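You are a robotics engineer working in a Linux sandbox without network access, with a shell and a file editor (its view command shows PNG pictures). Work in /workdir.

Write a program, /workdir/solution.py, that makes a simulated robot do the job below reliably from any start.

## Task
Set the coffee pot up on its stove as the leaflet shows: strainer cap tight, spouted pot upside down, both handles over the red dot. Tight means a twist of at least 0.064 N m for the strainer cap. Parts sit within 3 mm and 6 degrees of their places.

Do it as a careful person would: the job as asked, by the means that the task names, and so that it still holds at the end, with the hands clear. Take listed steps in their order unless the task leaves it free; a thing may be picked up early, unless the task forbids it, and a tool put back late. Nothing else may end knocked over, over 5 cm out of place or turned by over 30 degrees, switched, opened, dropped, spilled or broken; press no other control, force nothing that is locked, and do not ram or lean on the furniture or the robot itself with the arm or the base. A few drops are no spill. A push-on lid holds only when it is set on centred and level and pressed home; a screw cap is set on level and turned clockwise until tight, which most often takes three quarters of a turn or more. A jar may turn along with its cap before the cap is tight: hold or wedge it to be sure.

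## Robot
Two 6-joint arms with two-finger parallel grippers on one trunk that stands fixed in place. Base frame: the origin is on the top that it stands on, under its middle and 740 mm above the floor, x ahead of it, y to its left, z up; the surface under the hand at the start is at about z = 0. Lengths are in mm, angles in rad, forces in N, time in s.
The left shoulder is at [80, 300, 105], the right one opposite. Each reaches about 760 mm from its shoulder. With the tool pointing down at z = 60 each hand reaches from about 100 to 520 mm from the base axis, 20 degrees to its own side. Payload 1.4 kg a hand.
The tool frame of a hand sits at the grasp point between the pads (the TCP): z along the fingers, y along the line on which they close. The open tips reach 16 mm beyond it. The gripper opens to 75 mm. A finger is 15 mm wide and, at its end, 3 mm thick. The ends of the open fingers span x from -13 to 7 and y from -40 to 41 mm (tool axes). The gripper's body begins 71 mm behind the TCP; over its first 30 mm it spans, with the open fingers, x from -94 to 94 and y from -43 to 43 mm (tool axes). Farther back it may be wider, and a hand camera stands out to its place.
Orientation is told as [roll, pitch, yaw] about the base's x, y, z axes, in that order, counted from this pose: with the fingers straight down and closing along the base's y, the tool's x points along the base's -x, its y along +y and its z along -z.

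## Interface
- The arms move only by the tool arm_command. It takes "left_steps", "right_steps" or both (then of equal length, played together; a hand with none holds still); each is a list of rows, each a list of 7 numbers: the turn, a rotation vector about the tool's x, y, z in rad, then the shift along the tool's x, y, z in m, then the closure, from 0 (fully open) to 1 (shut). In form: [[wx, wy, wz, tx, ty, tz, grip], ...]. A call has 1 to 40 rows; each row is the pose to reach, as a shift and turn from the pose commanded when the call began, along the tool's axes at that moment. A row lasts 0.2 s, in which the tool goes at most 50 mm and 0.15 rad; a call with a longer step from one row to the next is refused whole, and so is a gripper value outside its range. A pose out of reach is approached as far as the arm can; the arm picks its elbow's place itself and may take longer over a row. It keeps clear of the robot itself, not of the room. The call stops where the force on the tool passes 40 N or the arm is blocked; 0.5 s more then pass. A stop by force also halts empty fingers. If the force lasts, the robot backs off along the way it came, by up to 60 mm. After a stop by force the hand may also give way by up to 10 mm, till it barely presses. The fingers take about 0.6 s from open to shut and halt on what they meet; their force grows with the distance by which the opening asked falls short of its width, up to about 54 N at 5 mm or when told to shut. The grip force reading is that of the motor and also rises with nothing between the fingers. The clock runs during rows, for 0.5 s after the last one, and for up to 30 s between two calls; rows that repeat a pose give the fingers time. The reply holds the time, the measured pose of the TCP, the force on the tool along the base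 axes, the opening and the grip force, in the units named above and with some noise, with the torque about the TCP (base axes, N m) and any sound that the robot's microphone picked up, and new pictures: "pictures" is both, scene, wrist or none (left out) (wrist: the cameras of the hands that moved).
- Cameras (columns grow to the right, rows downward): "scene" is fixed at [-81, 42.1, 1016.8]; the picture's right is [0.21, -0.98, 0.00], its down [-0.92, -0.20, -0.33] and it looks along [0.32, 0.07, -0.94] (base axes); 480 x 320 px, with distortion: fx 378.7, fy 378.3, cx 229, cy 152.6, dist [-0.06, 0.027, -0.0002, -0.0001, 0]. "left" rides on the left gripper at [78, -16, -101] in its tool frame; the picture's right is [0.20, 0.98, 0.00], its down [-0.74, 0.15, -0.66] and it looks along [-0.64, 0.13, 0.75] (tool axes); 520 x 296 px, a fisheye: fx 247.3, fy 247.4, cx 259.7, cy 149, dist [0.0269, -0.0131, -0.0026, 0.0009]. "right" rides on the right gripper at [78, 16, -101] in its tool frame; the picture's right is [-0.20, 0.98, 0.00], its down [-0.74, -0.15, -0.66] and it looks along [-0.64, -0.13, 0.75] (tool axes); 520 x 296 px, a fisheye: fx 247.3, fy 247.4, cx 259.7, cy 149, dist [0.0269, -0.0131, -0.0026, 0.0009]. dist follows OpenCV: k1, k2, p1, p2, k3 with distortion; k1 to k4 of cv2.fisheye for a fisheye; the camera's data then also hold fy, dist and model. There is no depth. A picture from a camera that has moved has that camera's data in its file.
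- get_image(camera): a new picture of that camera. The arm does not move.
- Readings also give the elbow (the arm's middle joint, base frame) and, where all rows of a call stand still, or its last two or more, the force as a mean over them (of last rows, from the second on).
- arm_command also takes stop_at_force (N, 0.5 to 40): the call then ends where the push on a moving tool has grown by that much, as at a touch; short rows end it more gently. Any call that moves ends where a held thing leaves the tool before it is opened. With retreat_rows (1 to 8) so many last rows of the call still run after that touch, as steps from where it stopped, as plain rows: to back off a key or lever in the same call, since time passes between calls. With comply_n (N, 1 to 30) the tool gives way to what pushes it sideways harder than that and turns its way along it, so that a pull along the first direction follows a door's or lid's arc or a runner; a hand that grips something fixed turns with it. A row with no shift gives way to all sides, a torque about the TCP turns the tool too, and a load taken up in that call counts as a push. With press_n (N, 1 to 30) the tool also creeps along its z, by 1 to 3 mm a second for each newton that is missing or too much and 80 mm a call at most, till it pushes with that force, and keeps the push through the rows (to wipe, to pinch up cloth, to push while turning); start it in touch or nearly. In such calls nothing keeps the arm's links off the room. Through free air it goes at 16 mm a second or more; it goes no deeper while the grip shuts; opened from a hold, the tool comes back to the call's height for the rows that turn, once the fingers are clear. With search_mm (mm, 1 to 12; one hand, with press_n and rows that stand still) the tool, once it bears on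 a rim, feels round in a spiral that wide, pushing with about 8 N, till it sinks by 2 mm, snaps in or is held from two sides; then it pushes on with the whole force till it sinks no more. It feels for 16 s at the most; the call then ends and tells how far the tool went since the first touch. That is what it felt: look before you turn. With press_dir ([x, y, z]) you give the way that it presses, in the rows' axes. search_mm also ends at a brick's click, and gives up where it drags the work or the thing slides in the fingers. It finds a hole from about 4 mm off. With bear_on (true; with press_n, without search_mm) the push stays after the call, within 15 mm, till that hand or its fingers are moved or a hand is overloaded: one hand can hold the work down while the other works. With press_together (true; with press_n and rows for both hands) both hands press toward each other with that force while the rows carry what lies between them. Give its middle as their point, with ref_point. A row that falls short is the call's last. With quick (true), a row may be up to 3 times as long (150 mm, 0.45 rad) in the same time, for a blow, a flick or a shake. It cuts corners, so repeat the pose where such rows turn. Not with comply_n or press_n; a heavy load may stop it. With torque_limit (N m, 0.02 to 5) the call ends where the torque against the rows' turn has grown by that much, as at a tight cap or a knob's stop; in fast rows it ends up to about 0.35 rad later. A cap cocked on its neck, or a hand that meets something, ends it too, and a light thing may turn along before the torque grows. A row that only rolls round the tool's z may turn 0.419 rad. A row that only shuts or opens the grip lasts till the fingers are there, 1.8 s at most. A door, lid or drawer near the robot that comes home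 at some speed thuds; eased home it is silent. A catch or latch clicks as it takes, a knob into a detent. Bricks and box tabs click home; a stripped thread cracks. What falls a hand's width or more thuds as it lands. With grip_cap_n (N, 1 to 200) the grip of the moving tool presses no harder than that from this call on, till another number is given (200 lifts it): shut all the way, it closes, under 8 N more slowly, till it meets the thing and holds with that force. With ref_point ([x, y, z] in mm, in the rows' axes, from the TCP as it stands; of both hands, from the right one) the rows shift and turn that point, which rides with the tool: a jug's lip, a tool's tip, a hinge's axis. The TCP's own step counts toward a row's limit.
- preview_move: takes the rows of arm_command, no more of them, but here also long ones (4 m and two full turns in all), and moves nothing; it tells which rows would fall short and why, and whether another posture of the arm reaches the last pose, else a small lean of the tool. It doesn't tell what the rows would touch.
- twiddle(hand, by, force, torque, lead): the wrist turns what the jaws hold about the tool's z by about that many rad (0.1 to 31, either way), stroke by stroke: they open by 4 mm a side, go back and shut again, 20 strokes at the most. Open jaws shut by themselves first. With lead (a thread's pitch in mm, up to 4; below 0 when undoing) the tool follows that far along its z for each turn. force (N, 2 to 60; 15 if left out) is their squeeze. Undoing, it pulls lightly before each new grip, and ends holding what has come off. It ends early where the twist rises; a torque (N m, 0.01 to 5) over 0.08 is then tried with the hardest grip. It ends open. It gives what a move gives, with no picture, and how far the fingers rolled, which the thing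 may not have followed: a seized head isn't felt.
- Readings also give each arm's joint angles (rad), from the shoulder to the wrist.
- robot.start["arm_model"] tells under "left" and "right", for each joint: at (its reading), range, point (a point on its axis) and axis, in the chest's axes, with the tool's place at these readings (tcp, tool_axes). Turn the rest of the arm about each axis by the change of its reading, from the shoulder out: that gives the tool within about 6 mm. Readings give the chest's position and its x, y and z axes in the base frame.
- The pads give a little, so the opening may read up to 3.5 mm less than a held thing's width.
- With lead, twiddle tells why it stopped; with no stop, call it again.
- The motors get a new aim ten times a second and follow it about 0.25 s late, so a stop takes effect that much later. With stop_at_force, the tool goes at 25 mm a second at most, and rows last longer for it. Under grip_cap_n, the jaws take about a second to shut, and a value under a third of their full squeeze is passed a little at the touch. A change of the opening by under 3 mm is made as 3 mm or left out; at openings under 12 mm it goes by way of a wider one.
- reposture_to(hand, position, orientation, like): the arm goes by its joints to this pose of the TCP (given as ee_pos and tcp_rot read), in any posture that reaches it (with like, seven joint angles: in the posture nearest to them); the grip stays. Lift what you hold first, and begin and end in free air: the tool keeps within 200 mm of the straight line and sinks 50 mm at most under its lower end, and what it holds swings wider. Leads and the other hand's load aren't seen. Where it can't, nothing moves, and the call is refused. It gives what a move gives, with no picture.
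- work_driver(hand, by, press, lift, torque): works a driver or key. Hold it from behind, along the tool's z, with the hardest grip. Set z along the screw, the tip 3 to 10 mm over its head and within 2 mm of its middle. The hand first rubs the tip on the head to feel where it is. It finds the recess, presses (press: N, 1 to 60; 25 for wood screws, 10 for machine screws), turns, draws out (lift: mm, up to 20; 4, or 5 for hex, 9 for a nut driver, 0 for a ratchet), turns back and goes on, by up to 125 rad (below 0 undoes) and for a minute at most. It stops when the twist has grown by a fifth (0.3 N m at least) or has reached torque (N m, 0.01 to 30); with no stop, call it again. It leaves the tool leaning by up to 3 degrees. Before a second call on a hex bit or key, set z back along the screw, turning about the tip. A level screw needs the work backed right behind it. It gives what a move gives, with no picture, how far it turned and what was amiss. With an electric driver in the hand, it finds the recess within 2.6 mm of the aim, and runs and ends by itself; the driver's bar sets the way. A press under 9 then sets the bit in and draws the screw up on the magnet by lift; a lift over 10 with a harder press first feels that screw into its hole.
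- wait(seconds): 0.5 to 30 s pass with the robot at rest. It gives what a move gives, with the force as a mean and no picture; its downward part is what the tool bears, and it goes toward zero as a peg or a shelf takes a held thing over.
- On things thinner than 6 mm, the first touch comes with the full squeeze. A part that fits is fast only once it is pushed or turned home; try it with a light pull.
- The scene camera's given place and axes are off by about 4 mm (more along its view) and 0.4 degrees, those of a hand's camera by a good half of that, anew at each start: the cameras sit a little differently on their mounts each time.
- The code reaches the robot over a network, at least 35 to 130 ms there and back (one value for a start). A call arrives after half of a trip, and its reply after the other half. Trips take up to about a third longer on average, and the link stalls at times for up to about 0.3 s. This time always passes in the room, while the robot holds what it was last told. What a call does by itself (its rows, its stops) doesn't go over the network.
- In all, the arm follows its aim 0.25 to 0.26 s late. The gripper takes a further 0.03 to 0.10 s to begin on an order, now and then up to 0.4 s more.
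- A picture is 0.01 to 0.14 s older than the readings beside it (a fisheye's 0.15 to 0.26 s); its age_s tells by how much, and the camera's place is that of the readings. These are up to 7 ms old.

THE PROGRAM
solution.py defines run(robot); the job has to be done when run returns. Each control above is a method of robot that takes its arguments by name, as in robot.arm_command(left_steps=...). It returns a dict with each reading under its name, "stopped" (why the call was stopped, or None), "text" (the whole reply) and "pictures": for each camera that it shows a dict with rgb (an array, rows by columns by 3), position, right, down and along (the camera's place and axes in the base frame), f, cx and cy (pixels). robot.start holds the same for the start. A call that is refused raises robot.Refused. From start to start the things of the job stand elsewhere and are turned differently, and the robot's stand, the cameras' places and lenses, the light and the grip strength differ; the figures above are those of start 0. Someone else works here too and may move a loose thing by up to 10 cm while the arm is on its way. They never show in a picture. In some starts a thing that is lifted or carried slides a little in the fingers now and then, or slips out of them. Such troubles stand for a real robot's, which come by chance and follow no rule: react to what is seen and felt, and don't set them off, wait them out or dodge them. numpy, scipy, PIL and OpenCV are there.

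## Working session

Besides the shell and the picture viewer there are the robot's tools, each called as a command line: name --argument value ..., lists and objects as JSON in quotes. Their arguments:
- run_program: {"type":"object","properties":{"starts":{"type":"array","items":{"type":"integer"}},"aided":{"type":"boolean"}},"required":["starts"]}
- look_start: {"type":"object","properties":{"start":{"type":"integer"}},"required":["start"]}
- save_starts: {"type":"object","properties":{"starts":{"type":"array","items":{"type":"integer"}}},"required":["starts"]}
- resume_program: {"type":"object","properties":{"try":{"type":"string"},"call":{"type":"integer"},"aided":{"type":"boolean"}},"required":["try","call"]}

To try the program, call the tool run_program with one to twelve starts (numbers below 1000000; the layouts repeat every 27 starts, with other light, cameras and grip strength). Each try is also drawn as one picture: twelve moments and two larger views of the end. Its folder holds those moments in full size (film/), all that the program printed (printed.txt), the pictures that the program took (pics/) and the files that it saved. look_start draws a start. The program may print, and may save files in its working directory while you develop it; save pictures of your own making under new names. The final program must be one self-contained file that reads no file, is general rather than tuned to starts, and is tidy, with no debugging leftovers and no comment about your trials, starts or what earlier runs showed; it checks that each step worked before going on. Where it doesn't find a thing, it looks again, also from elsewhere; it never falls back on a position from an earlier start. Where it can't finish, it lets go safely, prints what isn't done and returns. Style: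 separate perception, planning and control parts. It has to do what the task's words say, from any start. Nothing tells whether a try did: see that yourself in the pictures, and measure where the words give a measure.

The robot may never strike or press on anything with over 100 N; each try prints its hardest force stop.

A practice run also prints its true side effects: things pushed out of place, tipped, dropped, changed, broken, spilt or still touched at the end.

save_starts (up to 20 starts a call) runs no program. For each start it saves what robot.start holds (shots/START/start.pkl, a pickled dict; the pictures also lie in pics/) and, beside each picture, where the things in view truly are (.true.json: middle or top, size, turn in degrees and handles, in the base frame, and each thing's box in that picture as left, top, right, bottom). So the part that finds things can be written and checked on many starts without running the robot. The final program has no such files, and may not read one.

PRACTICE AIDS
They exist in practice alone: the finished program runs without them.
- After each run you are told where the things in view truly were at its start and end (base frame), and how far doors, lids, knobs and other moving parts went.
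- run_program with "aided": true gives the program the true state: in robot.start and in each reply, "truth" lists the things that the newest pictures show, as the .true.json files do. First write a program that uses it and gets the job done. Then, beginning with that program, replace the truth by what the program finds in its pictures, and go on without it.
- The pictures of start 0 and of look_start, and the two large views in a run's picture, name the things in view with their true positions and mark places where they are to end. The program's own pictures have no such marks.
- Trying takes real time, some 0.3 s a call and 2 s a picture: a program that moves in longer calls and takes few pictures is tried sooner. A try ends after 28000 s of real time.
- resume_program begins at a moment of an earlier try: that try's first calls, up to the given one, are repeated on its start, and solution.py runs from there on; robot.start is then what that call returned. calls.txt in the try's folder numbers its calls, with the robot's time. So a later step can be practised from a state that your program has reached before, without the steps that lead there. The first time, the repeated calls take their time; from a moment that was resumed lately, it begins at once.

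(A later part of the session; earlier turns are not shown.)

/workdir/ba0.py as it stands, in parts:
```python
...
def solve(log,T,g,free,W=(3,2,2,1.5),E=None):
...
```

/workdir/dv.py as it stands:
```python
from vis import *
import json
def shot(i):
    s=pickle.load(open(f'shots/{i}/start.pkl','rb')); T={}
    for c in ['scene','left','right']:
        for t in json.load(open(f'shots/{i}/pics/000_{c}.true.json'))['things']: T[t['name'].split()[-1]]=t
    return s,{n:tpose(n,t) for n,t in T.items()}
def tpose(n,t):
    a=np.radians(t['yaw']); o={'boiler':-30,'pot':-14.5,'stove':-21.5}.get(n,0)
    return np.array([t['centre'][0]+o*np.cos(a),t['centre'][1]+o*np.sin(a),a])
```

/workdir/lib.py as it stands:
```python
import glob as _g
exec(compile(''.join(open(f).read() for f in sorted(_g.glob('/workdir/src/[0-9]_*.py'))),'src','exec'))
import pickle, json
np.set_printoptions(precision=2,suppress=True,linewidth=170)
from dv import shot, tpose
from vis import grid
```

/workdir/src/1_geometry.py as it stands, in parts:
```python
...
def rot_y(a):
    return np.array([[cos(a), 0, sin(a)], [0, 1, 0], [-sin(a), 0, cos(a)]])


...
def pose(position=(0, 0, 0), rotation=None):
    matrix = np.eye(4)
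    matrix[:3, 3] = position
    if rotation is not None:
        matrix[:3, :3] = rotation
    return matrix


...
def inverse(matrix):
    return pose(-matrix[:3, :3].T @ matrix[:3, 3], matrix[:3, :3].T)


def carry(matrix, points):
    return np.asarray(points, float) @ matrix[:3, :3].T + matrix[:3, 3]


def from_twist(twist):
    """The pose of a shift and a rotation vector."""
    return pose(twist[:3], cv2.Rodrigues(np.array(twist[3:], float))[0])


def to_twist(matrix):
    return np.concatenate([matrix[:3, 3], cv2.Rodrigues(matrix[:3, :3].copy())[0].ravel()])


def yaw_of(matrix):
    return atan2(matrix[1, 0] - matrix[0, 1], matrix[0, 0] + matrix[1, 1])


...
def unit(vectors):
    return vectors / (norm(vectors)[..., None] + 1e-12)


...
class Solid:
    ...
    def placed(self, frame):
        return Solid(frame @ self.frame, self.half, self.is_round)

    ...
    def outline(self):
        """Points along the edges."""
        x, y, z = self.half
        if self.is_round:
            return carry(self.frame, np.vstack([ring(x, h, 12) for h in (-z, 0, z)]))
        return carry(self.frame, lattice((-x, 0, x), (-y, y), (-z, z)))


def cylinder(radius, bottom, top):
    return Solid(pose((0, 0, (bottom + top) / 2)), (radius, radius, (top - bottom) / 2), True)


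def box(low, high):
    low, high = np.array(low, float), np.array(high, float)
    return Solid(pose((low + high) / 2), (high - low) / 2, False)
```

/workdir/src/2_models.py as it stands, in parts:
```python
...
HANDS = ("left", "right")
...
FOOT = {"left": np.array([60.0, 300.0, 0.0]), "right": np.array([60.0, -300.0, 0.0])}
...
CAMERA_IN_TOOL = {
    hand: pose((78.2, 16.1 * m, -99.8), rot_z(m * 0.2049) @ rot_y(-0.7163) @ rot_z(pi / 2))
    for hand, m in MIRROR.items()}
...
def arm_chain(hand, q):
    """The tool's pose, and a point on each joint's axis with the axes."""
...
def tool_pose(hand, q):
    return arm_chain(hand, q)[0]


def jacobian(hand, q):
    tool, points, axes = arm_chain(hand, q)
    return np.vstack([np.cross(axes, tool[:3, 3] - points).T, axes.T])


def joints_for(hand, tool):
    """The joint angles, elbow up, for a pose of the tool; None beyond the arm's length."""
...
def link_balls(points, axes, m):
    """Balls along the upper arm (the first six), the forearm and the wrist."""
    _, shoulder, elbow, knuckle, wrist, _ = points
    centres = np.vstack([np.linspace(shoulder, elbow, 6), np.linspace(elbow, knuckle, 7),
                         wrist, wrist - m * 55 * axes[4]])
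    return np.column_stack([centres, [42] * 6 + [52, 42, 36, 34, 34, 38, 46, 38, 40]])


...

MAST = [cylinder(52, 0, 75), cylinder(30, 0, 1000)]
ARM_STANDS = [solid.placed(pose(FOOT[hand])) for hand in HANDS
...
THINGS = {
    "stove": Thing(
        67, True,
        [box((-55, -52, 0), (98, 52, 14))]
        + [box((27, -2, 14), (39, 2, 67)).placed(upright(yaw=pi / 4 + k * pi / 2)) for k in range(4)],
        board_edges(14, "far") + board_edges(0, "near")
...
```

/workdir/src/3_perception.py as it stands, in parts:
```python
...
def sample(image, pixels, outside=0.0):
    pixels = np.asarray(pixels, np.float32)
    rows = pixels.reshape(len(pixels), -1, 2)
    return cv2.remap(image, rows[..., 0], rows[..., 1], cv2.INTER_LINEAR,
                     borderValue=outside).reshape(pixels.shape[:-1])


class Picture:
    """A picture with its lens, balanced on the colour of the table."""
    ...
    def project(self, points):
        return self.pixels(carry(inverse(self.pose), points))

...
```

```bash
cd /workdir && cat ba0.py fitkin.py && cat solution.py
```

```text
from vis import *
from scipy.optimize import least_squares
from scipy import sparse
import sys
G0=dict(bx0=-52.,bx1=101.,by=52.,bz=12.,ri=23.5,ro=26.5,rz=18.,dx=80.,dr=6.,wr=11.5,wz=24.,cr=22.,cz=68.,fr=28.,fz=53.,br=28.,pr=27.8,pz=59.6,kr=25.3,kz=11.8,hr=4.0)
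def circ(r,z,n,c=(0,0)):
    a=np.arange(n)*2*np.pi/n; N=np.c_[np.cos(a),np.sin(a),0*a]
    return N*r+[c[0],c[1],z],N
def seg(a,b,N,n):
    t=np.linspace(0.06,0.94,n)[:,None]; return np.array(a)*(1-t)+np.array(b)*t,np.tile(np.array(N,float),(n,1))
def model(name,g):
    # list of (P,N,channel,sign(outside-inside),vis)
    if name=='spirit stove':
        x0,x1,y,z=g['bx0'],g['bx1'],g['by'],g['bz']
        E=[seg([x0,-y,z],[x1,-y,z],[0,-1,0],30),seg([x0,y,z],[x1,y,z],[0,1,0],30),seg([x0,-y,z],[x0,y,z],[-1,0,0],20),seg([x1,-y,z],[x1,y,z],[1,0,0],20)]
        return [(*e,0,1,'far') for e in E]+[(e[0]*[1,1,0],e[1],0,1,'near') for e in E]+[(*circ(g['ro'],g['rz'],48),0,-1,'far'),(*circ(g['ri'],g['rz'],48),0,1,'near'),(*circ(g['dr'],g['bz'],20,(g['dx'],0)),2,-1,'all')]
    if name=='brass burner': return [(*circ(g['wr'],g['wz'],32),3,-1,'all')]
    if name=='coffee basket': return [(*circ(g['cr'],g['cz'],48),0,1,'all'),(*circ(g['fr'],g['fz'],48),1,1,'near')]
    if name=='water boiler': return [(*circ(g['br'],60,64),1,1,'all')]
    if name=='spouted pot': return [(*circ(g['pr'],g['pz'],64),1,1,'all')]
    if name=='strainer cap': return [(*circ(g['kr'],g['kz'],48),1,1,'all')]
def feats(rgb):
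    f=rgb.astype(np.float32); r,g,b=f[...,0],f[...,1],f[...,2]
    return [(r+2*g+b)/4,r-b,r-g,b]
def samp(img,uv):
    uv=uv.astype(np.float32); sh=uv.shape[:-1]; uv=uv.reshape(sh[0],-1,2)
    return cv2.remap(img,uv[...,0],uv[...,1],cv2.INTER_LINEAR,borderMode=cv2.BORDER_REPLICATE).reshape(sh)
def Rz(a): return rv([0,0,a])
def flat(name,g):
    M=model(name,g)
    return np.vstack([m[0] for m in M]),np.vstack([m[1] for m in M]),np.concatenate([[m[2]]*len(m[0]) for m in M]),np.concatenate([[m[3]]*len(m[0]) for m in M]),np.concatenate([[m[4]]*len(m[0]) for m in M])
def fingermask(log,h):
    a=np.median([l['pic']['rgb'] for l in log if l['hand']==h],0); 
    b=np.percentile([l['pic']['rgb'][...,0].astype(float)-l['pic']['rgb'][...,2] for l in log if l['hand']==h],70,axis=0)
    c=np.percentile([l['pic']['rgb'].mean(-1) for l in log if l['hand']==h],75,axis=0)
    m=((c<95)&(b<30)).astype(np.uint8); m[:3]=1;m[-3:]=1;m[:,:3]=1;m[:,-3:]=1
    return cv2.dilate(m,np.ones((7,7)))>0
CYL={'coffee basket':(27,68),'water boiler':(28,60),'spouted pot':(28,60),'brass burner':(22,22),'strainer cap':(25,12)}
def geom(cam,name,g,poses,mask):
    P,N,ch,sg,vis=flat(name,g); x,y,a=poses[name]; R=Rz(a)
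    P=P@R.T+[x,y,0]; N=N@R.T; Tn=np.cross([0,0,1.],N)
    uv=cam.proj(P); t=cam.proj(P+0.1*Tn)-uv; t/=np.linalg.norm(t,axis=1)[:,None]; n=np.c_[t[:,1],-t[:,0]]
    n*=np.sign(((cam.proj(P+0.1*N)-uv)*n).sum(1))[:,None]
    v=cam.p-P; D=np.linalg.norm(v,axis=1); f=(v*N).sum(1)/D
    ok=np.where(vis=='far',f<-0.02,np.where(vis=='near',f>0.05,True))&(D<420)&(v[:,2]/D>0.25)&((P-cam.p)@cam.R[:,2]>0)
    ii=np.round(uv).astype(int); ok&=(ii[:,0]>=0)&(ii[:,0]<520)&(ii[:,1]>=0)&(ii[:,1]<296)
    ok&=~mask[np.clip(ii[:,1],0,295),np.clip(ii[:,0],0,519)]
    for o,(r,hh) in CYL.items():
        if o==name or o not in poses: continue
        for s in np.linspace(0,0.6,25):
            Q=P+s*v; ok&=~((np.hypot(*(Q[:,:2]-poses[o][:2]).T)<r+3)&(Q[:,2]<hh+2))
    return uv,n,ch,sg,ok
def profiles(F,uv,n,ch,sg,W):
    s=np.arange(-W-3,W+3.01,0.5); t=np.c_[-n[:,1],n[:,0]]
    Q=uv[:,None,None]+s[None,:,None,None]*n[:,None,None]+np.array([-1.,0,1])[None,None,:,None]*t[:,None,None]
    pr=np.zeros(Q.shape[:2])
    for c in set(ch): pr[ch==c]=samp(F[c],Q[ch==c]).mean(-1)
    from scipy.ndimage import gaussian_filter1d
    d=gaussian_filter1d(pr,1.4,axis=1,order=1)*2*sg[:,None]
    return s[6:-6],d[:,6:-6]
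def measure(F,uv,n,ch,sg,W):
    s,d=profiles(F,uv,n,ch,sg,W); k=np.argmax(d*np.exp(-0.5*(s/W)**2),1); i=np.arange(len(k))
    for _ in range(2):
        k=np.clip(k,1,len(s)-2); k=k+np.argmax(np.c_[d[i,k-1],d[i,k],d[i,k+1]],1)-1
    ok=(k>0)&(k<len(s)-1); k=np.clip(k,1,len(s)-2)
    a,b,c=d[i,k-1],d[i,k],d[i,k+1]; off=s[k]+0.25*(a-c)/np.minimum(a-2*b+c,-1e-6)
    return off,b,ok&(b>4)&(b>=a)&(b>=c)
def moved(cam0,e):
    import copy; c=copy.copy(cam0); c.p=cam0.p+e[:3]; c.R=rv(e[3:]/200)@cam0.R; return c
def coarse(cam0,F,g,poses,mask):
    Gx=[cv2.Sobel(cv2.GaussianBlur(f,(0,0),1.5),-1,1,0,ksize=1)/2 for f in F]; Gy=[cv2.Sobel(cv2.GaussianBlur(f,(0,0),1.5),-1,0,1,ksize=1)/2 for f in F]
    pts=[]
    for name in poses:
        uv,n,ch,sg,ok=geom(cam0,name,g,poses,mask)
        P=flat(name,g)[0]@Rz(poses[name][2]).T+[*poses[name][:2],0]
        pts.append((P[ok],n[ok],ch[ok],sg[ok]))
    P,n,ch,sg=[np.concatenate(x) for x in zip(*pts)]
    J=np.stack([(moved(cam0,np.eye(6)[k]*0.1).proj(P)-cam0.proj(P))/0.1 for k in range(6)],-1); uv=cam0.proj(P)
    rng=np.random.default_rng(0); mu=np.zeros(6); C=np.diag([6,6,6,10,10,10.])**2
    def score(E):
        Q=uv[:,None]+np.einsum('pak,ek->pea',J,E); sc=np.zeros(Q.shape[:2])
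        for c in set(ch):
            m=ch==c; sc[m]=(samp(Gx[c],Q[m])*n[m,:1]+samp(Gy[c],Q[m])*n[m,1:])*sg[m,None]
        return np.clip(sc,-2,9).sum(0)
    E=rng.multivariate_normal(mu,C,6000)
    for it in range(14):
        sc=score(E)-0.5*((E/[6,6,6,10,10,10.])**2).sum(1)*8; el=E[np.argsort(-sc)[:60 if it<6 else 30]]
        E=np.vstack([el,el[rng.integers(len(el),size=1500)]+rng.multivariate_normal(mu,0.3*np.cov(el.T)+0.02*np.eye(6),1500)])
    return el[0]
def solve(log,T,g,free,W=(3,2,2,1.5),E=None):
    off={'water boiler':-30,'spouted pot':-14.5,'spirit stove':-24.5}
    poses={n:np.array([t['centre'][0]+off.get(n,0)*np.cos(np.radians(t['yaw'])),t['centre'][1]+off.get(n,0)*np.sin(np.radians(t['yaw'])),np.radians(t['yaw'])]) for n,t in T.items() if n!='leaflet'}
    p0={n:p.copy() for n,p in poses.items()}
    masks={h:fingermask(log,h) for h in set(l['hand'] for l in log)}
    cams=[Cam(l['pic']) for l in log]; Fs=[feats(c.rgb) for c in cams]
    if E is None: E=np.array([coarse(c,F,g,poses,masks[l['hand']]) for c,F,l in zip(cams,Fs,log)])
    names=list(poses); g=dict(g); g00=dict(g)
    for w in W:
      obs=[]
      for i,l in enumerate(log):
        c=moved(cams[i],E[i])
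        for name in names:
            uv,n,ch,sg,ok=geom(c,name,g,poses,masks[l['hand']])
            if ok.sum()<8: continue
            idx=np.nonzero(ok)[0]; o,st,k=measure(Fs[i],uv[ok],n[ok],ch[ok],sg[ok],w); idx=idx[k]
            if len(idx)>5: obs.append((i,name,idx,uv[idx]+o[k,None]*n[idx],n[idx]))
      for it in range(3):
        nP=len(log)*6+len(names)*3+len(free); H=np.zeros((nP,nP)); b=np.zeros(nP); allr=[]
        base={n:flat(n,g)[0] for n in names}; dG={n:[(flat(n,{**g,f:g[f]+1})[0]-base[n]) for f in free] for n in names}
        for i,name,idx,m,n in obs:
            def res(e,p,P): return ((moved(cams[i],e).proj(P@Rz(p[2]).T+[p[0],p[1],0])-m)*n).sum(1)
            P=base[name][idx]; p=poses[name]; r=res(E[i],p,P)
            J=[(res(E[i]+1e-3*v,p,P)-r)/1e-3 for v in np.eye(6)]+[(res(E[i],p+1e-5*v,P)-r)/1e-5 for v in np.eye(3)]+[(res(E[i],p,P+1e-3*d[idx])-r)/1e-3 if d.any() else 0*r for d in dG[name]]
            J=np.array(J).T; wt=1/(1+(r/0.4)**2)/0.6**2; allr.append(r)
            cols=np.r_[6*i+np.arange(6),6*len(log)+3*names.index(name)+np.arange(3),nP-len(free)+np.arange(len(free))].astype(int)
            H[np.ix_(cols,cols)]+=J.T@(J*wt[:,None]); b[cols]+=J.T@(r*wt)
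        pr=np.r_[np.tile([1/8,1/8,1/8,1/15,1/15,1/15],len(log)),np.tile([2,2,150],len(names)),[1/2]*len(free)]**2
        x=np.r_[E.ravel(),np.concatenate([poses[n]-p0[n] for n in names]),[g[f]-g00[f] for f in free]]
        H+=np.diag(pr); d=-np.linalg.solve(H,b+pr*x)
        E=E+d[:6*len(log)].reshape(-1,6)
        for k,n in enumerate(names): poses[n]=poses[n]+d[6*len(log)+3*k:][:3]
        for k,f in enumerate(free): g[f]+=d[nP-len(free)+k]
      print(w,np.median(np.abs(np.concatenate(allr))),sum(map(len,allr)))
    C=np.linalg.inv(H)
    return E,g,poses,p0,[C[6*i:6*i+6,6*i:6*i+6] for i in range(len(log))],obs,masks
if __name__=='__main__':
    D=pickle.load(open('runs/005_start26/log.pkl','rb')); T=D['truth']; T['strainer cap']['centre']=[253,300,6]; log=D['log']
    free=['bx0','bx1','by','bz','ri','ro','rz','dx','dr','wr','wz','cr','cz','fr','fz','br','pr','pz','kr','kz']
    E,g,poses,p0,C,obs,masks=solve(log,T,G0,free,(4,3,2,2,1.5))
    print({k:round(float(v),2) for k,v in g.items()}); 
    for n in poses: print(n,poses[n]-p0[n])
    for l,e,c in zip(log,E,C): print(l['hand'][0],l['name'][-6:],np.round(e[:3],1),np.round(np.degrees(e[3:]/200),2),np.round(np.sqrt(np.diag(c)),1))
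    pickle.dump((E,g,poses,C,obs,masks),open('ba5.pkl','wb'))
from vis import *
from scipy.optimize import least_squares
D=pickle.load(open('runs/005_start26/log.pkl','rb')); log=D['log']
E,g,poses,C,obs,masks=pickle.load(open('ba5.pkl','rb'))
for h in ['left','right']:
    ch=Chain(D['start'],h); rows=[]
    for l,e,c in zip(log,E,C):
        if l['hand']!=h: continue
        p,R,P,A=ch.fk(np.array(l['q'])); cam=Cam(l['pic']); Rr=rpy2R(l['r'])
        if len(rows)<3: print('fk err',p-l['p'],'cam in tool',Rr.T@(cam.p-l['p']),(Rr.T@cam.R).T.ravel())
        J=np.vstack([np.cross(A,cam.p-P).T,200*A.T])   # per rad
        # gravity torque proxies
        com=[(P[1]+P[2])/2,(P[2]+P[3])/2,P[3],P[4],P[5]*0.6+p*0.4]; ms=[1.0,0.9,0.4,0.4,0.8]
        tau=np.array([sum(m*np.cross((cc-P[j])/1000,[0,0,-9.8])@A[j] for k,(m,cc) in enumerate(zip(ms,com)) if k+1>=j) for j in range(6)])
        M=np.zeros((6,6)); M[:3,:3]=R; M[3:,3:]=R
        rows.append((J,tau,M,e,c,l))
    for mode in ['off','off+comp','off+comp+base']:
        AA=[];bb=[];Xs=[]
        for J,tau,M,e,c,l in rows:
            cam=Cam(l['pic']); B=np.eye(6); d=cam.p-[250,0,0]; B[:3,3:]=np.array([np.cross(v,d) for v in np.eye(3)]).T/200
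            X=np.hstack([J*np.pi/180,M,J*tau*np.pi/180*('comp' in mode),B*('base' in mode)])
            W=np.linalg.cholesky(np.linalg.inv(c+np.diag([.3,.3,.3,.3,.3,.3])**2)).T
            AA.append(W@X);bb.append(W@e);Xs.append(X)
        pr=np.diag(1/np.r_[[4]*6,[2.5]*3,[1]*3,[1]*6,[3]*6])
        w=np.ones(len(AA))
        for it in range(10):
            A=np.vstack([a*k for a,k in zip(AA,w)]+[pr]); b=np.concatenate([a*k for a,k in zip(bb,w)]+[np.zeros(24)])
            x=np.linalg.lstsq(A,b,rcond=None)[0]; chi=np.array([np.sum((a@x-y)**2) for a,y in zip(AA,bb)]); w=1/np.sqrt(1+chi/20)
        print(h,mode,'chi',np.median(chi).round(1),'\n off',x[:6],'\n mount',x[6:12],'\n comp',x[12:18],'\n base',x[18:])
    for (J,tau,M,e,c,l),X,k in zip(rows,Xs,chi):
        if np.sqrt(np.diag(c)).max()<1.1: r=e-X@x; print(l['name'][-6:],np.round(r[:3],1),np.round(np.degrees(r[3:]/200),2),k.round(1),tau.round(1))
import numpy as np, pickle, cv2
import numpy as np
from scipy.spatial.transform import Rotation as Rot
DOWN=np.diag([-1.,1.,-1.])
def rpy2R(r): return Rot.from_euler('xyz',r).as_matrix()@DOWN
def R2rpy(R): return Rot.from_matrix(R@DOWN.T).as_euler('xyz')
def rv(v): return Rot.from_rotvec(v).as_matrix()
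class Chain:
    def __init__(s,start,hand):
        m=start['arm_model'][hand]
        s.at=np.array(m['at']); s.rng=np.array(m['range'])
        c=np.array(start['chest position'])
        s.pt=np.array(m['point'])+c; s.ax=np.array(m['axis'])
        s.tcp=np.array(m['tcp'])+c; s.R=np.array(m['tool_axes']).T
        u,_,v=np.linalg.svd(s.R); s.R=u@v
        s.idx=[0,1,3,4,5,6]
    def fk(s,q):
        R=np.eye(3); t=np.zeros(3); P=[];A=[]
        for i in s.idx:
            a=s.ax[i]/np.linalg.norm(s.ax[i])
            P.append(R@s.pt[i]+t);A.append(R@a)
            r=rv(a*(q[i]-s.at[i])); t=t+R@(s.pt[i]-r@s.pt[i]); R=R@r
        return R@s.tcp+t,R@s.R,np.array(P),np.array(A)
    def ik(s,p,R,q0=None):
        q=np.array(s.at if q0 is None else q0,float)
        for it in range(60):
            pp,RR,P,A=s.fk(q)
            e=np.r_[p-pp,200*Rot.from_matrix(R@RR.T).as_rotvec()]
            if np.linalg.norm(e)<0.05: break
            J=np.vstack([np.cross(A,pp-P).T,200*A.T])
            d=np.linalg.solve(J.T@J+100*np.eye(6),J.T@e)
            d*=min(1,0.4/np.abs(d).max())
            q[s.idx]+=d; q=np.clip(q,s.rng[:,0],s.rng[:,1])
        return q,np.linalg.norm(e)
np.set_printoptions(precision=2,suppress=True,linewidth=170)
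def run(robot):
    h='left'; S={}
    def go(p,R):
        o=robot.reposture_to(hand=h,position=list(map(float,p)),orientation=list(map(float,R2rpy(R)))); S['p']=np.array(p,float); S['R']=R; return o
    def rows(path,**k):
        r=[list(Rot.from_matrix(S['R'].T@R).as_rotvec())+list(S['R'].T@(np.array(p)-S['p'])/1000)+[0] for p,R in path]
        o=robot.arm_command(left_steps=r,**k); S['p']=np.array(path[-1][0],float); S['R']=path[-1][1]; return o
    ch=Chain(robot.start,h)
    def rep(t,o):
        q=np.array(o['left_joint angles']); qc=ch.ik(S['p'],S['R'],q)[0]
        print(t,'%.1f'%o['time_s'],'pos',np.array(o['left_ee_pos'])-P0,'err',np.array(o['left_ee_pos'])-S['p'],np.degrees(Rot.from_matrix(rpy2R(o['left_tcp_rot'])@S['R'].T).as_rotvec()),'dq',((q-qc)*1000)[ch.idx].round(),'F',np.array(o['left_wrist_force']),o['stopped'] or '')
    P0=np.array([340,250,150.]); R0=rpy2R([0,-0.39,-0.1])
    rep('go',go(P0,R0))
    for i in range(4): rep('wait',robot.wait(seconds=0.5))
    rep('wait5',robot.wait(seconds=5))
    for ax in range(3):
        for k in [1,2,3,4,6,8,7,6,5,4,2,0]:
            rep('ax%d %d'%(ax,k),rows([(P0+np.eye(3)[ax]*k,R0)]))
    for k in [20,0,-20,-40,-60,-30,0]:
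        rep('z%d'%k,rows([(S['p']+(P0+[0,0,k]-S['p'])*t,R0) for t in np.linspace(0,1,7)[1:]]))
    q0=ch.ik(P0,R0)[0]
    for trial in range(3):
        rep('off',rows([(P0+np.random.randn(3)*10,R0)]*2))
        path=[]
        for k in range(24):
            q=q0.copy(); q[ch.idx]+=np.array([.012,.012,.012,.03,.03,.03])*(1-k/24)*(1 if k%4<2 else -1)
            path.append(ch.fk(q)[:2])
        rep('dither',rows(path+[(P0,R0)]))
```

View /workdir/start0/pics/000_scene.png

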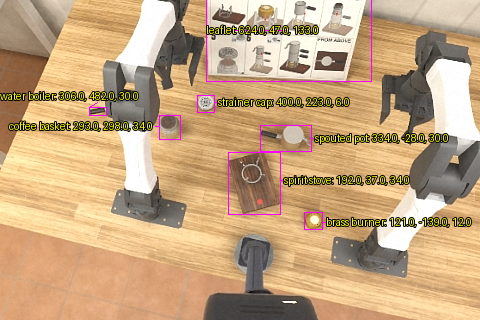

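View /workdir/v/a.png

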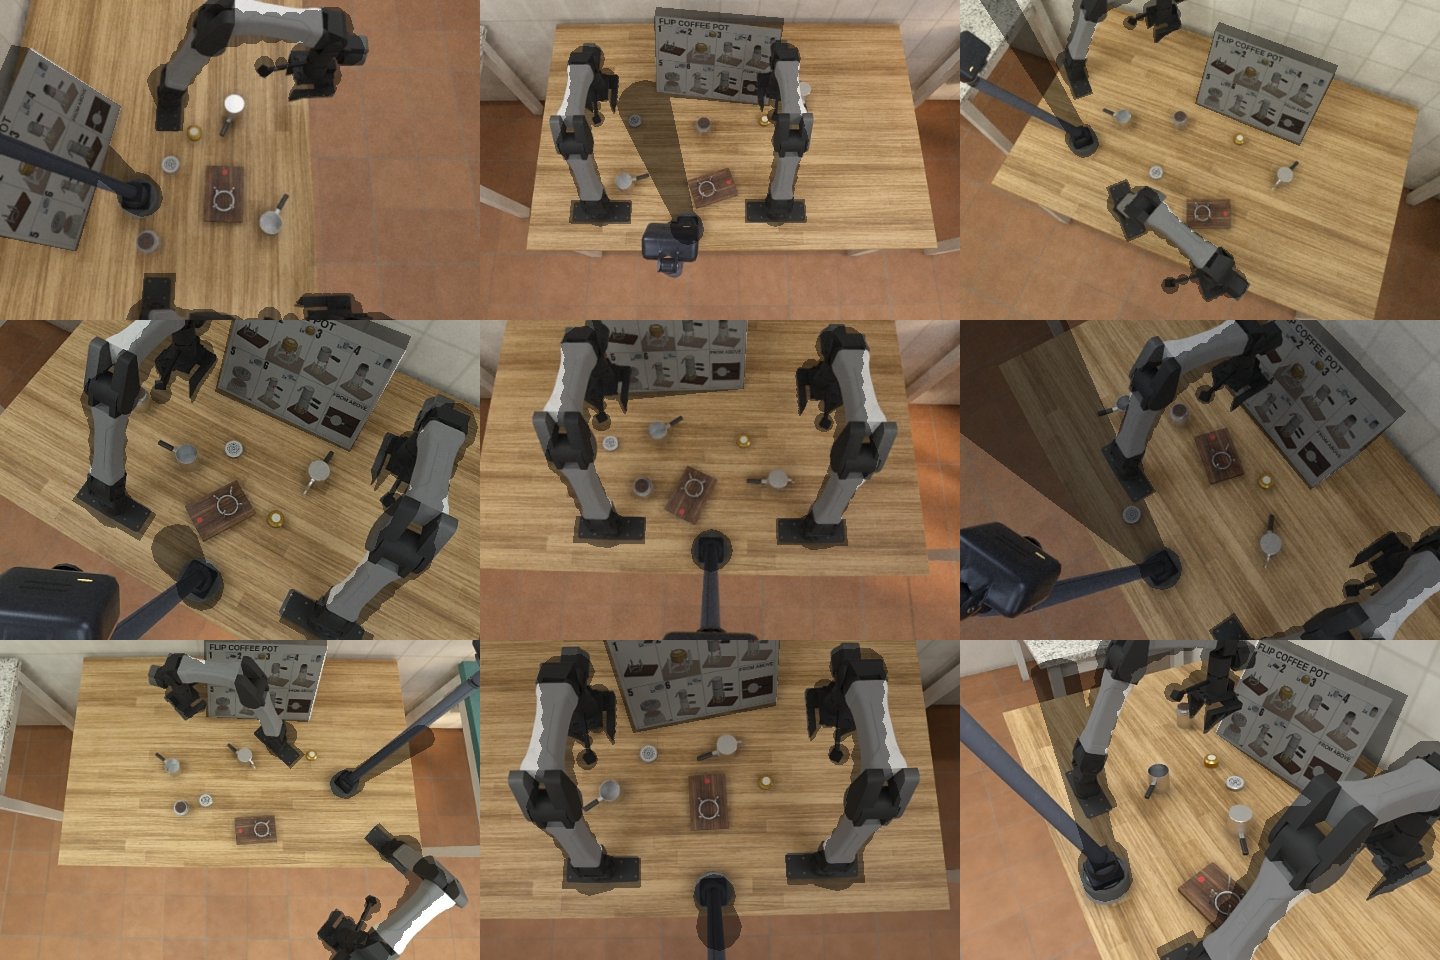

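```bash
cd /workdir && cat > t_mast.py <<'EOF'
from lib import *
# voxel carving of the mast in the y=0 plane and x-z
xs=np.arange(-500,150,4.); zs=np.arange(0,1000,4.)
acc=np.zeros((len(zs),len(xs))); cnt=acc*0
G=np.stack(np.meshgrid(xs,[0.],zs,indexing='ij'),-1)[:,0].transpose(1,0,2)
for i in range(67):
    s,T=shot(i); p=Picture(s['pictures']['scene'])
    b=p.balanced; dark=((np.log(b[...,2]/b[...,0])>0.55)&(b[...,1]<0.8)).astype(np.float32)
    uv=p.project(G); acc+=sample(dark,uv); cnt+=sample(dark*0+1,uv)
im=(acc/np.maximum(cnt,3)*255)[::-1].astype(np.uint8); im=cv2.resize(im,None,fx=3,fy=3)
cv2.imwrite('v/a.png',im)
for k in range(0,250,12):
    r=(acc/np.maximum(cnt,3))[k]; m=r>0.8*r.max(); print(zs[k],r.max().round(2),xs[m].min(),xs[m].max())
EOF
python3 t_mast.py
```

```text
0.0 0.9 -32.0 24.0
48.0 0.95 -32.0 20.0
96.0 0.98 -32.0 24.0
144.0 0.96 -36.0 8.0
192.0 0.95 -48.0 -20.0
240.0 0.97 -64.0 -36.0
288.0 0.93 -84.0 -52.0
336.0 0.92 -100.0 -64.0
384.0 0.91 -116.0 -84.0
432.0 0.87 -136.0 -100.0
480.0 0.8 -152.0 -124.0
528.0 0.78 -164.0 -132.0
576.0 0.84 -168.0 -136.0
624.0 0.88 -168.0 -112.0
672.0 0.99 -164.0 -104.0
720.0 0.87 -140.0 -108.0
768.0 0.66 -144.0 -104.0
816.0 0.56 -164.0 -128.0
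864.0 0.67 -144.0 -140.0
912.0 0.33 -160.0 -136.0
960.0 0.25 -104.0 -84.0
```

View /workdir/v/a.png

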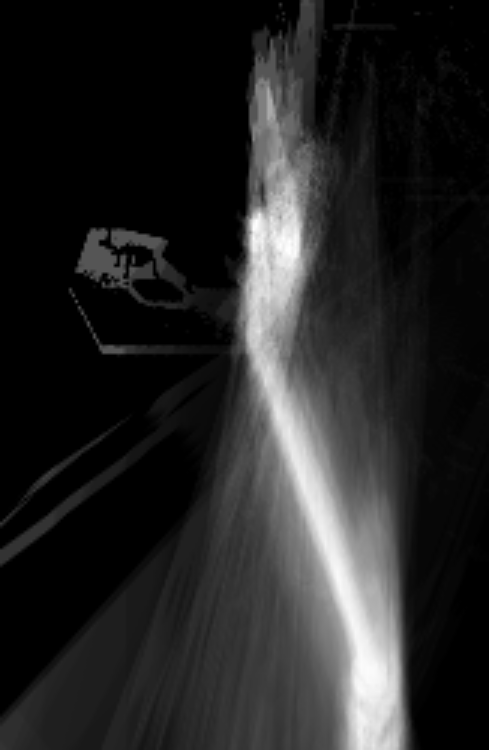

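```bash
cd /workdir && python3 - <<'EOF'
import re
p='src/1_geometry.py'; s=open(p).read()
s=s.replace('''def yaw_of(matrix):''','''def adjoint(matrix):
    """Takes small twists from a frame to the frame that it is given in."""
    result = np.kron(np.eye(2), matrix[:3, :3])
    result[:3, 3:] = np.cross(matrix[:3, 3], matrix[:3, :3].T).T
    return result


def yaw_of(matrix):''')
open(p,'w').write(s)
p='src/2_models.py'; s=open(p).read()
s=s.replace('''MAST = [cylinder(52, 0, 75), cylinder(30, 0, 1000)]''','''MAST = [cylinder(52, 0, 40), cylinder(36, 0, 130), box((-180, -60, 590), (-90, 60, 730)),
        cylinder(20, 0, 520).placed(pose((0, 0, 100), rot_y(-0.335)))]''')
s=s.replace('''    centres = np.vstack([np.linspace(shoulder, elbow, 6), np.linspace(elbow, knuckle, 7),
                         wrist, wrist - m * 55 * axes[4]])
    return np.column_stack([centres, [42] * 6 + [52, 42, 36, 34, 34, 38, 46, 38, 40]])''','''    crank = elbow + 0.18 * (knuckle - elbow) + 40 * np.cross(unit(knuckle - elbow), axes[1])
    centres = np.vstack([np.linspace(shoulder, elbow, 6), elbow, np.linspace(crank, knuckle, 6),
                         wrist, wrist - m * 55 * axes[4]])
    return np.column_stack([centres, [44] * 6 + [54, 46, 38, 36, 36, 38, 46, 38, 40]])''')
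open(p,'w').write(s)
EOF
cat > src/4_tracking.py <<'EOF'
# ======================================================================================
# Perception: fitting a thing's edges in a close picture
# ======================================================================================

# pose: the thing in the camera's frame. information, pull: the normal equations of a twist
# from that pose. support: the share of the edges that was found. surprise: the squared
# distance from the guess, in standard deviations.
Fit = namedtuple("Fit", "pose information pull support count surprise")


class Outline:
    """The points on a thing's edges that can be seen from an eye, in the thing's frame."""

    def __init__(self, edges, eye):
        parts = []
        for group, edge in enumerate(edges):
            points, outward = edge.points, edge.outward
            if edge.side == "rod":
                outward = unit(np.cross(edge.tangent, eye - points)) * outward.sum(1)[:, None]
                points = points + outward
            view = unit(eye - points)
            facing = (view * unit(outward)).sum(1)
            is_seen = {"far": facing < -0.02, "near": facing > 0.05}.get(edge.side, facing < 2)
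            is_seen &= (view[:, 2] > 0.1) | (edge.side == "rod")
            labels = np.tile([group, edge.channel, edge.sign], (len(points), 1))
            parts.append(np.hstack([points, outward, edge.tangent, labels])[is_seen])
        self.rows = np.vstack(parts)

    def keep(self, which):
        self.rows = self.rows[which]

    @property
    def points(self):
        return self.rows[:, :3]

    @property
    def groups(self):
        return self.rows[:, 9].astype(int)

    def trace(self, picture, in_camera):
        """The points' pixels, their normals, and how a twist moves them along these."""
        points = carry(in_camera, self.points)
        pixels = picture.pixels(points)
        slopes = np.stack([picture.pixels(points + 0.1 * axis) - pixels for axis in in_camera[:3, :3].T], -1) * 10
        along = unit(np.einsum("nij,nj->ni", slopes, self.rows[:, 6:9]))
        normals = along[:, ::-1] * (1, -1)
        normals *= np.sign(np.einsum("ni,nij,nj->n", normals, slopes, self.rows[:, 3:6]))[:, None]
        shifts = np.einsum("ni,nij->nj", normals, slopes)
        return pixels, normals, np.hstack([shifts, np.cross(self.points, shifts)])

    def steps(self, picture, pixels, normals, reach):
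        """Offsets along the normals, and at each the step in the picture that the edge should make."""
        offsets = np.arange(-reach - 3, reach + 3.1, 0.5)
        spots = (pixels[:, None, None] + offsets[:, None, None] * normals[:, None, None]
                 + np.array([[-1], [0], [1]]) * (normals[:, ::-1] * (1, -1))[:, None, None])
        profiles = np.zeros(spots.shape[:2])
        for channel in set(self.rows[:, 10]):
            which = self.rows[:, 10] == channel
            profiles[which] = sample(picture.channels[int(channel)], spots[which]).mean(-1)
        steps = 2 * gaussian_filter1d(profiles, 1.4, axis=1, order=1) * self.rows[:, 11:]
        return offsets[6:-6], (steps * (sample(picture.usable, spots[:, :, 1]) > 0.99))[:, 6:-6]


def best_twist(offsets, steps, slopes, spread):
    """Searches, by ever closer random draws, for the twist that lays the most points on edges."""
    random = np.random.default_rng(0)
    merit = np.clip(steps / 9, 0, 1)
    root = np.linalg.cholesky(spread + 1e-10 * np.eye(6))
    slopes = slopes @ root
    draws = np.vstack([np.zeros(6), 1.3 * random.normal(size=(2500, 6))])
    for blur in (3, 2, 1.5, 1, 0.5):
        cells = np.round((slopes @ draws.T - offsets[0]) * 2).astype(int).clip(-1, len(offsets))
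        table = np.pad(gaussian_filter1d(merit, blur, axis=1), ((0, 0), (0, 1)))
        scores = np.take_along_axis(table, cells, 1).sum(0) - 0.25 * (draws ** 2).sum(1)
        best = draws[np.argsort(-scores)[:25]]
        jitter = random.multivariate_normal(np.zeros(6), 0.4 * np.cov(best.T) + 1e-4 * np.eye(6), 500)
        draws = np.vstack([best, np.repeat(best, 20, 0) + jitter])
    return root @ draws[0]


def nearest_edges(offsets, steps):
    """For each point the offset of the best step near it, and whether there is one."""
    rows = np.arange(len(steps))
    inner = steps[:, 1:-1]
    is_peak = (inner >= steps[:, :-2]) & (inner > steps[:, 2:]) & (inner > 3.5)
    peak = np.argmax(is_peak * inner * np.exp(-0.5 * (offsets[1:-1] / 1.2) ** 2), 1)
    before, top, after = (steps[rows, peak + k] for k in range(3))
    fine = 0.25 * (before - after) / np.minimum(before - 2 * top + after, -1e-6)
    return np.where(is_peak[rows, peak], offsets[peak + 1] + fine, 9.0), is_peak[rows, peak]


def fit_edges(picture, outline, guess, spread):
    """Fits an outline, from a guess of its pose in the camera with a covariance."""
    pixels, normals, slopes = outline.trace(picture, guess)
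    doubt = np.sqrt(np.einsum("ni,ij,nj->n", slopes, spread, slopes).max())
    fitted = guess
    if doubt > 0.5:
        reach = int(min(3.5 * doubt + 2, 20))
        fitted = guess @ from_twist(best_twist(*outline.steps(picture, pixels, normals, reach), slopes, spread))
    biases = np.eye(outline.groups.max() + 1)[outline.groups]
    for tolerance in (1.5, 1.0, 0.6, 0.45, 0.45):
        pixels, normals, slopes = outline.trace(picture, fitted)
        misses, is_found = nearest_edges(*outline.steps(picture, pixels, normals, 3))
        weights = is_found / (1 + (misses / tolerance) ** 2) / 0.6 ** 2
        columns = np.hstack([slopes, 0.2 * biases, 0.1 * normals])
        normal = (columns.T * weights) @ np.column_stack([columns, misses])
        side = np.linalg.solve(normal[6:, 6:-1] + np.eye(len(normal) - 6), normal[6:])
        reduced = normal[:6] - normal[:6, 6:-1] @ side
        information, pull = reduced[:, :6], reduced[:, -1]
        moved = to_twist(inverse(guess) @ fitted)
        twist = np.linalg.solve(np.eye(6) + spread @ information, spread @ pull - moved)
        fitted, pull = fitted @ from_twist(twist), pull - information @ twist
    moved = to_twist(inverse(guess) @ fitted)
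    surprise = moved @ np.linalg.solve(spread + 1e-10 * np.eye(6), moved)
    is_shown = sample(picture.usable, pixels) > 0.99
    support = (np.abs(misses[is_shown]) < 0.8).sum() / max(is_shown.sum(), 10)
    return Fit(fitted, information, pull, support, int(is_shown.sum()), surprise)


# ======================================================================================
# Perception: the estimate of where everything truly is
# ======================================================================================

def spread_of(across, up, tilt, yaw):
    return np.array([across, across, up, tilt, tilt, yaw])


JOINT_PLAY = np.array([0.002, 0.002, 0.002, 0.004, 0.004, 0.004])
ARM_ERRORS = {
    "base": spread_of(4, 3, 0.012, 0.012), "camera": np.array([2, 2, 2, 0.004, 0.004, 0.004]),
    "offset": np.array([0.03, 0.03, 0.03, 0.05, 0.05, 0.05]), "play": JOINT_PLAY,
    "gain": np.full(6, 0.003), "sag": np.array([0, 0.004, 0.004, 0.01, 0.01, 0.01])}


def gravity_torques(tool, points, axes):
    """Roughly what the arm's own weight puts on each joint, in N m."""
    centres = np.array([(points[1] + points[2]) / 2, (points[2] + points[3]) / 2, points[3], points[4],
                        0.6 * points[5] + 0.4 * tool[:3, 3]])
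    weights = np.array([0.01, 0.009, 0.004, 0.004, 0.008])
    beyond = np.triu(np.ones((6, 5)), -1) * weights
    levers = beyond @ centres - beyond.sum(1)[:, None] * points
    return levers[:, 0] * axes[:, 1] - levers[:, 1] * axes[:, 0]


class World:
    """A Kalman filter over the arms' errors and the things' poses.

    Each thing is kept in the frame of its parent: the table (None), a hand or another thing.
    """

    def __init__(self):
        names = [(hand, kind) for hand in HANDS for kind in ARM_ERRORS] + list(THINGS)
        self.slot = {name: slice(6 * k, 6 * k + 6) for k, name in enumerate(names)}
        self.covariance = np.zeros((6 * len(names), 6 * len(names)))
        self.joints, self.parent, self.value = {}, {}, {}
        for hand, kind in names[:-len(THINGS)]:
            self.value[hand, kind] = np.zeros(6)
            self.loosen((hand, kind), ARM_ERRORS[kind])
        for hand in HANDS:
            self.parent[hand, "base"], self.value[hand, "base"] = None, pose(FOOT[hand])
            self.parent[hand, "camera"], self.value[hand, "camera"] = hand, CAMERA_IN_TOOL[hand]

    # --- reading the estimate

    def things(self):
        return [name for name in THINGS if name in self.parent]

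    def held_by(self, hand):
        return next((name for name in self.things() if self.parent[name] == hand), None)

    def joint_terms(self, hand, q):
        return {"offset": 1.0, "play": 1.0, "gain": q - (0, 0.3, 1.3, 1.2, pi / 2, 0),
                "sag": gravity_torques(*arm_chain(hand, q))}

    def joint_error(self, hand, q):
        return sum(term * self.value[hand, kind] for kind, term in self.joint_terms(hand, q).items())

    def tool_at(self, hand, q):
        """The true pose of the tool at these joint readings."""
        return self.value[hand, "base"] @ pose(-FOOT[hand]) @ tool_pose(hand, q + self.joint_error(hand, q))

    def joints_at(self, hand, tool):
        """The joint readings at which the tool truly has this pose; None beyond reach."""
        true = joints_for(hand, pose(FOOT[hand]) @ inverse(self.value[hand, "base"]) @ tool)
        if true is None:
            return None
        return true - self.joint_error(hand, true - self.value[hand, "offset"])

    def pose_of(self, name):
        if name is None:
            return np.eye(4)
        if name in HANDS:
            return self.tool_at(name, self.joints[name])
        return self.pose_of(self.parent[name]) @ self.value[name]

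    def slopes_of(self, name):
        """How the errors of the estimate twist a frame, in its own axes."""
        if name is None:
            return np.zeros((6, len(self.covariance)))
        if name in HANDS:
            q = self.joints[name]
            true = q + self.joint_error(name, q)
            tool = tool_pose(name, true)
            slopes = adjoint(inverse(tool) @ pose(FOOT[name])) @ self.slopes_of((name, "base"))
            by_joint = np.kron(np.eye(2), tool[:3, :3].T) @ jacobian(name, true)
            for kind, term in self.joint_terms(name, q).items():
                slopes[:, self.slot[name, kind]] = by_joint * term
            return slopes
        slopes = adjoint(inverse(self.value[name])) @ self.slopes_of(self.parent[name])
        slopes[:, self.slot[name]] += np.eye(6)
        return slopes

    def relative(self, name, seen_from):
        """The pose of one frame in another, with its slopes."""
        between = inverse(self.pose_of(seen_from)) @ self.pose_of(name)
        return between, self.slopes_of(name) - adjoint(inverse(between)) @ self.slopes_of(seen_from)

    def doubt(self, name, seen_from):
        slopes = self.relative(name, seen_from)[1]
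        return slopes @ self.covariance @ slopes.T

    # --- changing it

    def loosen(self, name, spread):
        self.covariance[self.slot[name], self.slot[name]] += np.diag(np.square(spread))

    def put(self, name, parent, local, spread):
        """Forgets what was known of a thing's pose and starts anew."""
        self.parent[name], self.value[name] = parent, local
        self.covariance[self.slot[name]] = self.covariance[:, self.slot[name]] = 0
        self.loosen(name, spread)

    def hand_over(self, name, parent):
        """From now on the thing moves with another parent."""
        local, slopes = self.relative(name, parent)
        change = np.eye(len(self.covariance))
        change[self.slot[name]] = slopes
        self.covariance = change @ self.covariance @ change.T
        self.parent[name], self.value[name] = parent, local

    def move_joints(self, hand, q):
        """Takes in new readings. The play in a joint is renewed as it turns."""
        kept = np.exp(-np.abs(q - self.joints.get(hand, q)) / 0.15)
        slot = self.slot[hand, "play"]
        self.joints[hand] = q
        self.value[hand, "play"] = self.value[hand, "play"] * kept
        self.covariance[slot] *= kept[:, None]
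        self.covariance[:, slot] *= kept
        self.loosen((hand, "play"), JOINT_PLAY * np.sqrt(1 - kept ** 2))

    def correct(self, name, seen_from, measured, information, pull=np.zeros(6)):
        """Takes in a measurement of one frame's pose in another."""
        total = np.zeros(len(self.covariance))
        for _ in range(3):
            between, slopes = self.relative(name, seen_from)
            miss = to_twist(inverse(between) @ measured) + slopes @ total
            shared = self.covariance @ slopes.T
            gain = shared @ np.linalg.inv(np.eye(6) + information @ slopes @ shared)
            change = gain @ (information @ miss + pull) - total
            total += change
            for key, value in self.value.items():
                step = change[self.slot[key]]
                self.value[key] = value @ from_twist(step) if value.ndim == 2 else value + step
        self.covariance -= gain @ information @ shared.T
        self.covariance = (self.covariance + self.covariance.T) / 2


EOF
python3 - <<'EOF'
import pickle,numpy as np
D=pickle.load(open('/workdir/runs/005_start26/log.pkl','rb')); l=D['log'][0]
print({k:v for k,v in l['pic'].items() if k!='rgb'}, l['q'],l['p'],l['r']); print([(l['hand'][0],l['name'].split()[-1]) for l in D['log']])
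print(D['truth'])
EOF
```

```text
{'position': array([243.8, 306.1, 141. ]), 'right': array([-0.3198,  0.9475, -0.0055]), 'down': array([0.7095, 0.2433, 0.6614]), 'along': array([ 0.628 ,  0.2076, -0.75  ]), 'f': 247.3, 'cx': 259.7, 'cy': 149.0, 'fy': 247.4, 'dist': array([ 0.0269, -0.0131, -0.0026,  0.0009]), 'model': 'fisheye', 'age_s': 0.19} [-0.122, 0.176, 0.0, 1.969, 0.99, 1.567, 0.0] [320.2, 331.1, 41.8] [-0.004, -0.007, 0.122]
[('l', 'cap'), ('l', 'cap'), ('l', 'cap'), ('l', 'cap'), ('l', 'cap'), ('l', 'cap'), ('l', 'cap'), ('l', 'cap'), ('l', 'boiler'), ('l', 'boiler'), ('l', 'boiler'), ('l', 'boiler'), ('l', 'boiler'), ('l', 'boiler'), ('l', 'boiler'), ('l', 'boiler'), ('l', 'stove'), ('l', 'stove'), ('l', 'stove'), ('l', 'stove'), ('l', 'stove'), ('l', 'stove'), ('l', 'stove'), ('l', 'stove'), ('l', 'stove'), ('l', 'stove'), ('r', 'pot'), ('r', 'pot'), ('r', 'pot'), ('r', 'pot'), ('r', 'pot'), ('r', 'pot'), ('r', 'pot'), ('r', 'pot'), ('r', 'basket'), ('r', 'basket'), ('r', 'basket'), ('r', 'basket'), ('r', 'basket'), ('r', 'basket'), ('r', 'basket'), ('r', 'basket'), ('r', 'basket'), ('r', 'basket'), ('r', 'burner'), ('r', 'burner'), ('r', 'burner'), ('r', 'burner'), ('r', 'burner'), ('r', 'burner'), ('r', 'burner'), ('r', 'burner'), ('r', 'burner'), ('r', 'burner'), ('r', 'stove'), ('r', 'stove'), ('r', 'stove'), ('r', 'stove'), ('r', 'stove'), ('r', 'stove'), ('r', 'stove'), ('r', 'stove'), ('r', 'stove'), ('r', 'stove')]
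{'spirit stove': {'name': 'spirit stove', 'centre': [181.0, 5.0, 34.0], 'size': [153.0, 104.0, 67.0], 'yaw': -157.0, 'tilt': 0, 'foot_top_z': [0.0, 67.0]}, 'brass burner': {'name': 'brass burner', 'centre': [338.0, -4.0, 12.0], 'size': [44.0, 44.0, 24.0], 'yaw': 36.0, 'tilt': 0, 'foot_top_z': [0.0, 24.0]}, 'water boiler': {'name': 'water boiler', 'centre': [262.0, 167.0, 30.0], 'size': [116.0, 56.0, 60.0], 'yaw': 33.0, 'tilt': 0, 'foot_top_z': [0.0, 60.0]}, 'coffee basket': {'name': 'coffee basket', 'centre': [308.0, -159.0, 34.0], 'size': [56.0, 56.0, 68.0], 'yaw': 118.0, 'tilt': 0, 'foot_top_z': [0.0, 68.0]}, 'spouted pot': {'name': 'spouted pot', 'centre': [217.0, -384.0, 30.0], 'size': [147.0, 56.0, 60.0], 'yaw': 78.0, 'tilt': 0, 'foot_top_z': [0.0, 60.0]}, 'strainer cap': {'name': 'strainer cap', 'centre': [299.0, 330.0, 6.0], 'size': [51.0, 51.0, 13.0], 'yaw': 154.0, 'tilt': 0, 'foot_top_z': [0.0, 13.0]}, 'leaflet': {'name': 'leaflet', 'centre': [554.0, -151.0, 133.0], 'size': [420.0, 193.0, 265.0], 'yaw': -79.0, 'tilt': 0, 'foot_top_z': [0.0, 265.0]}}
```

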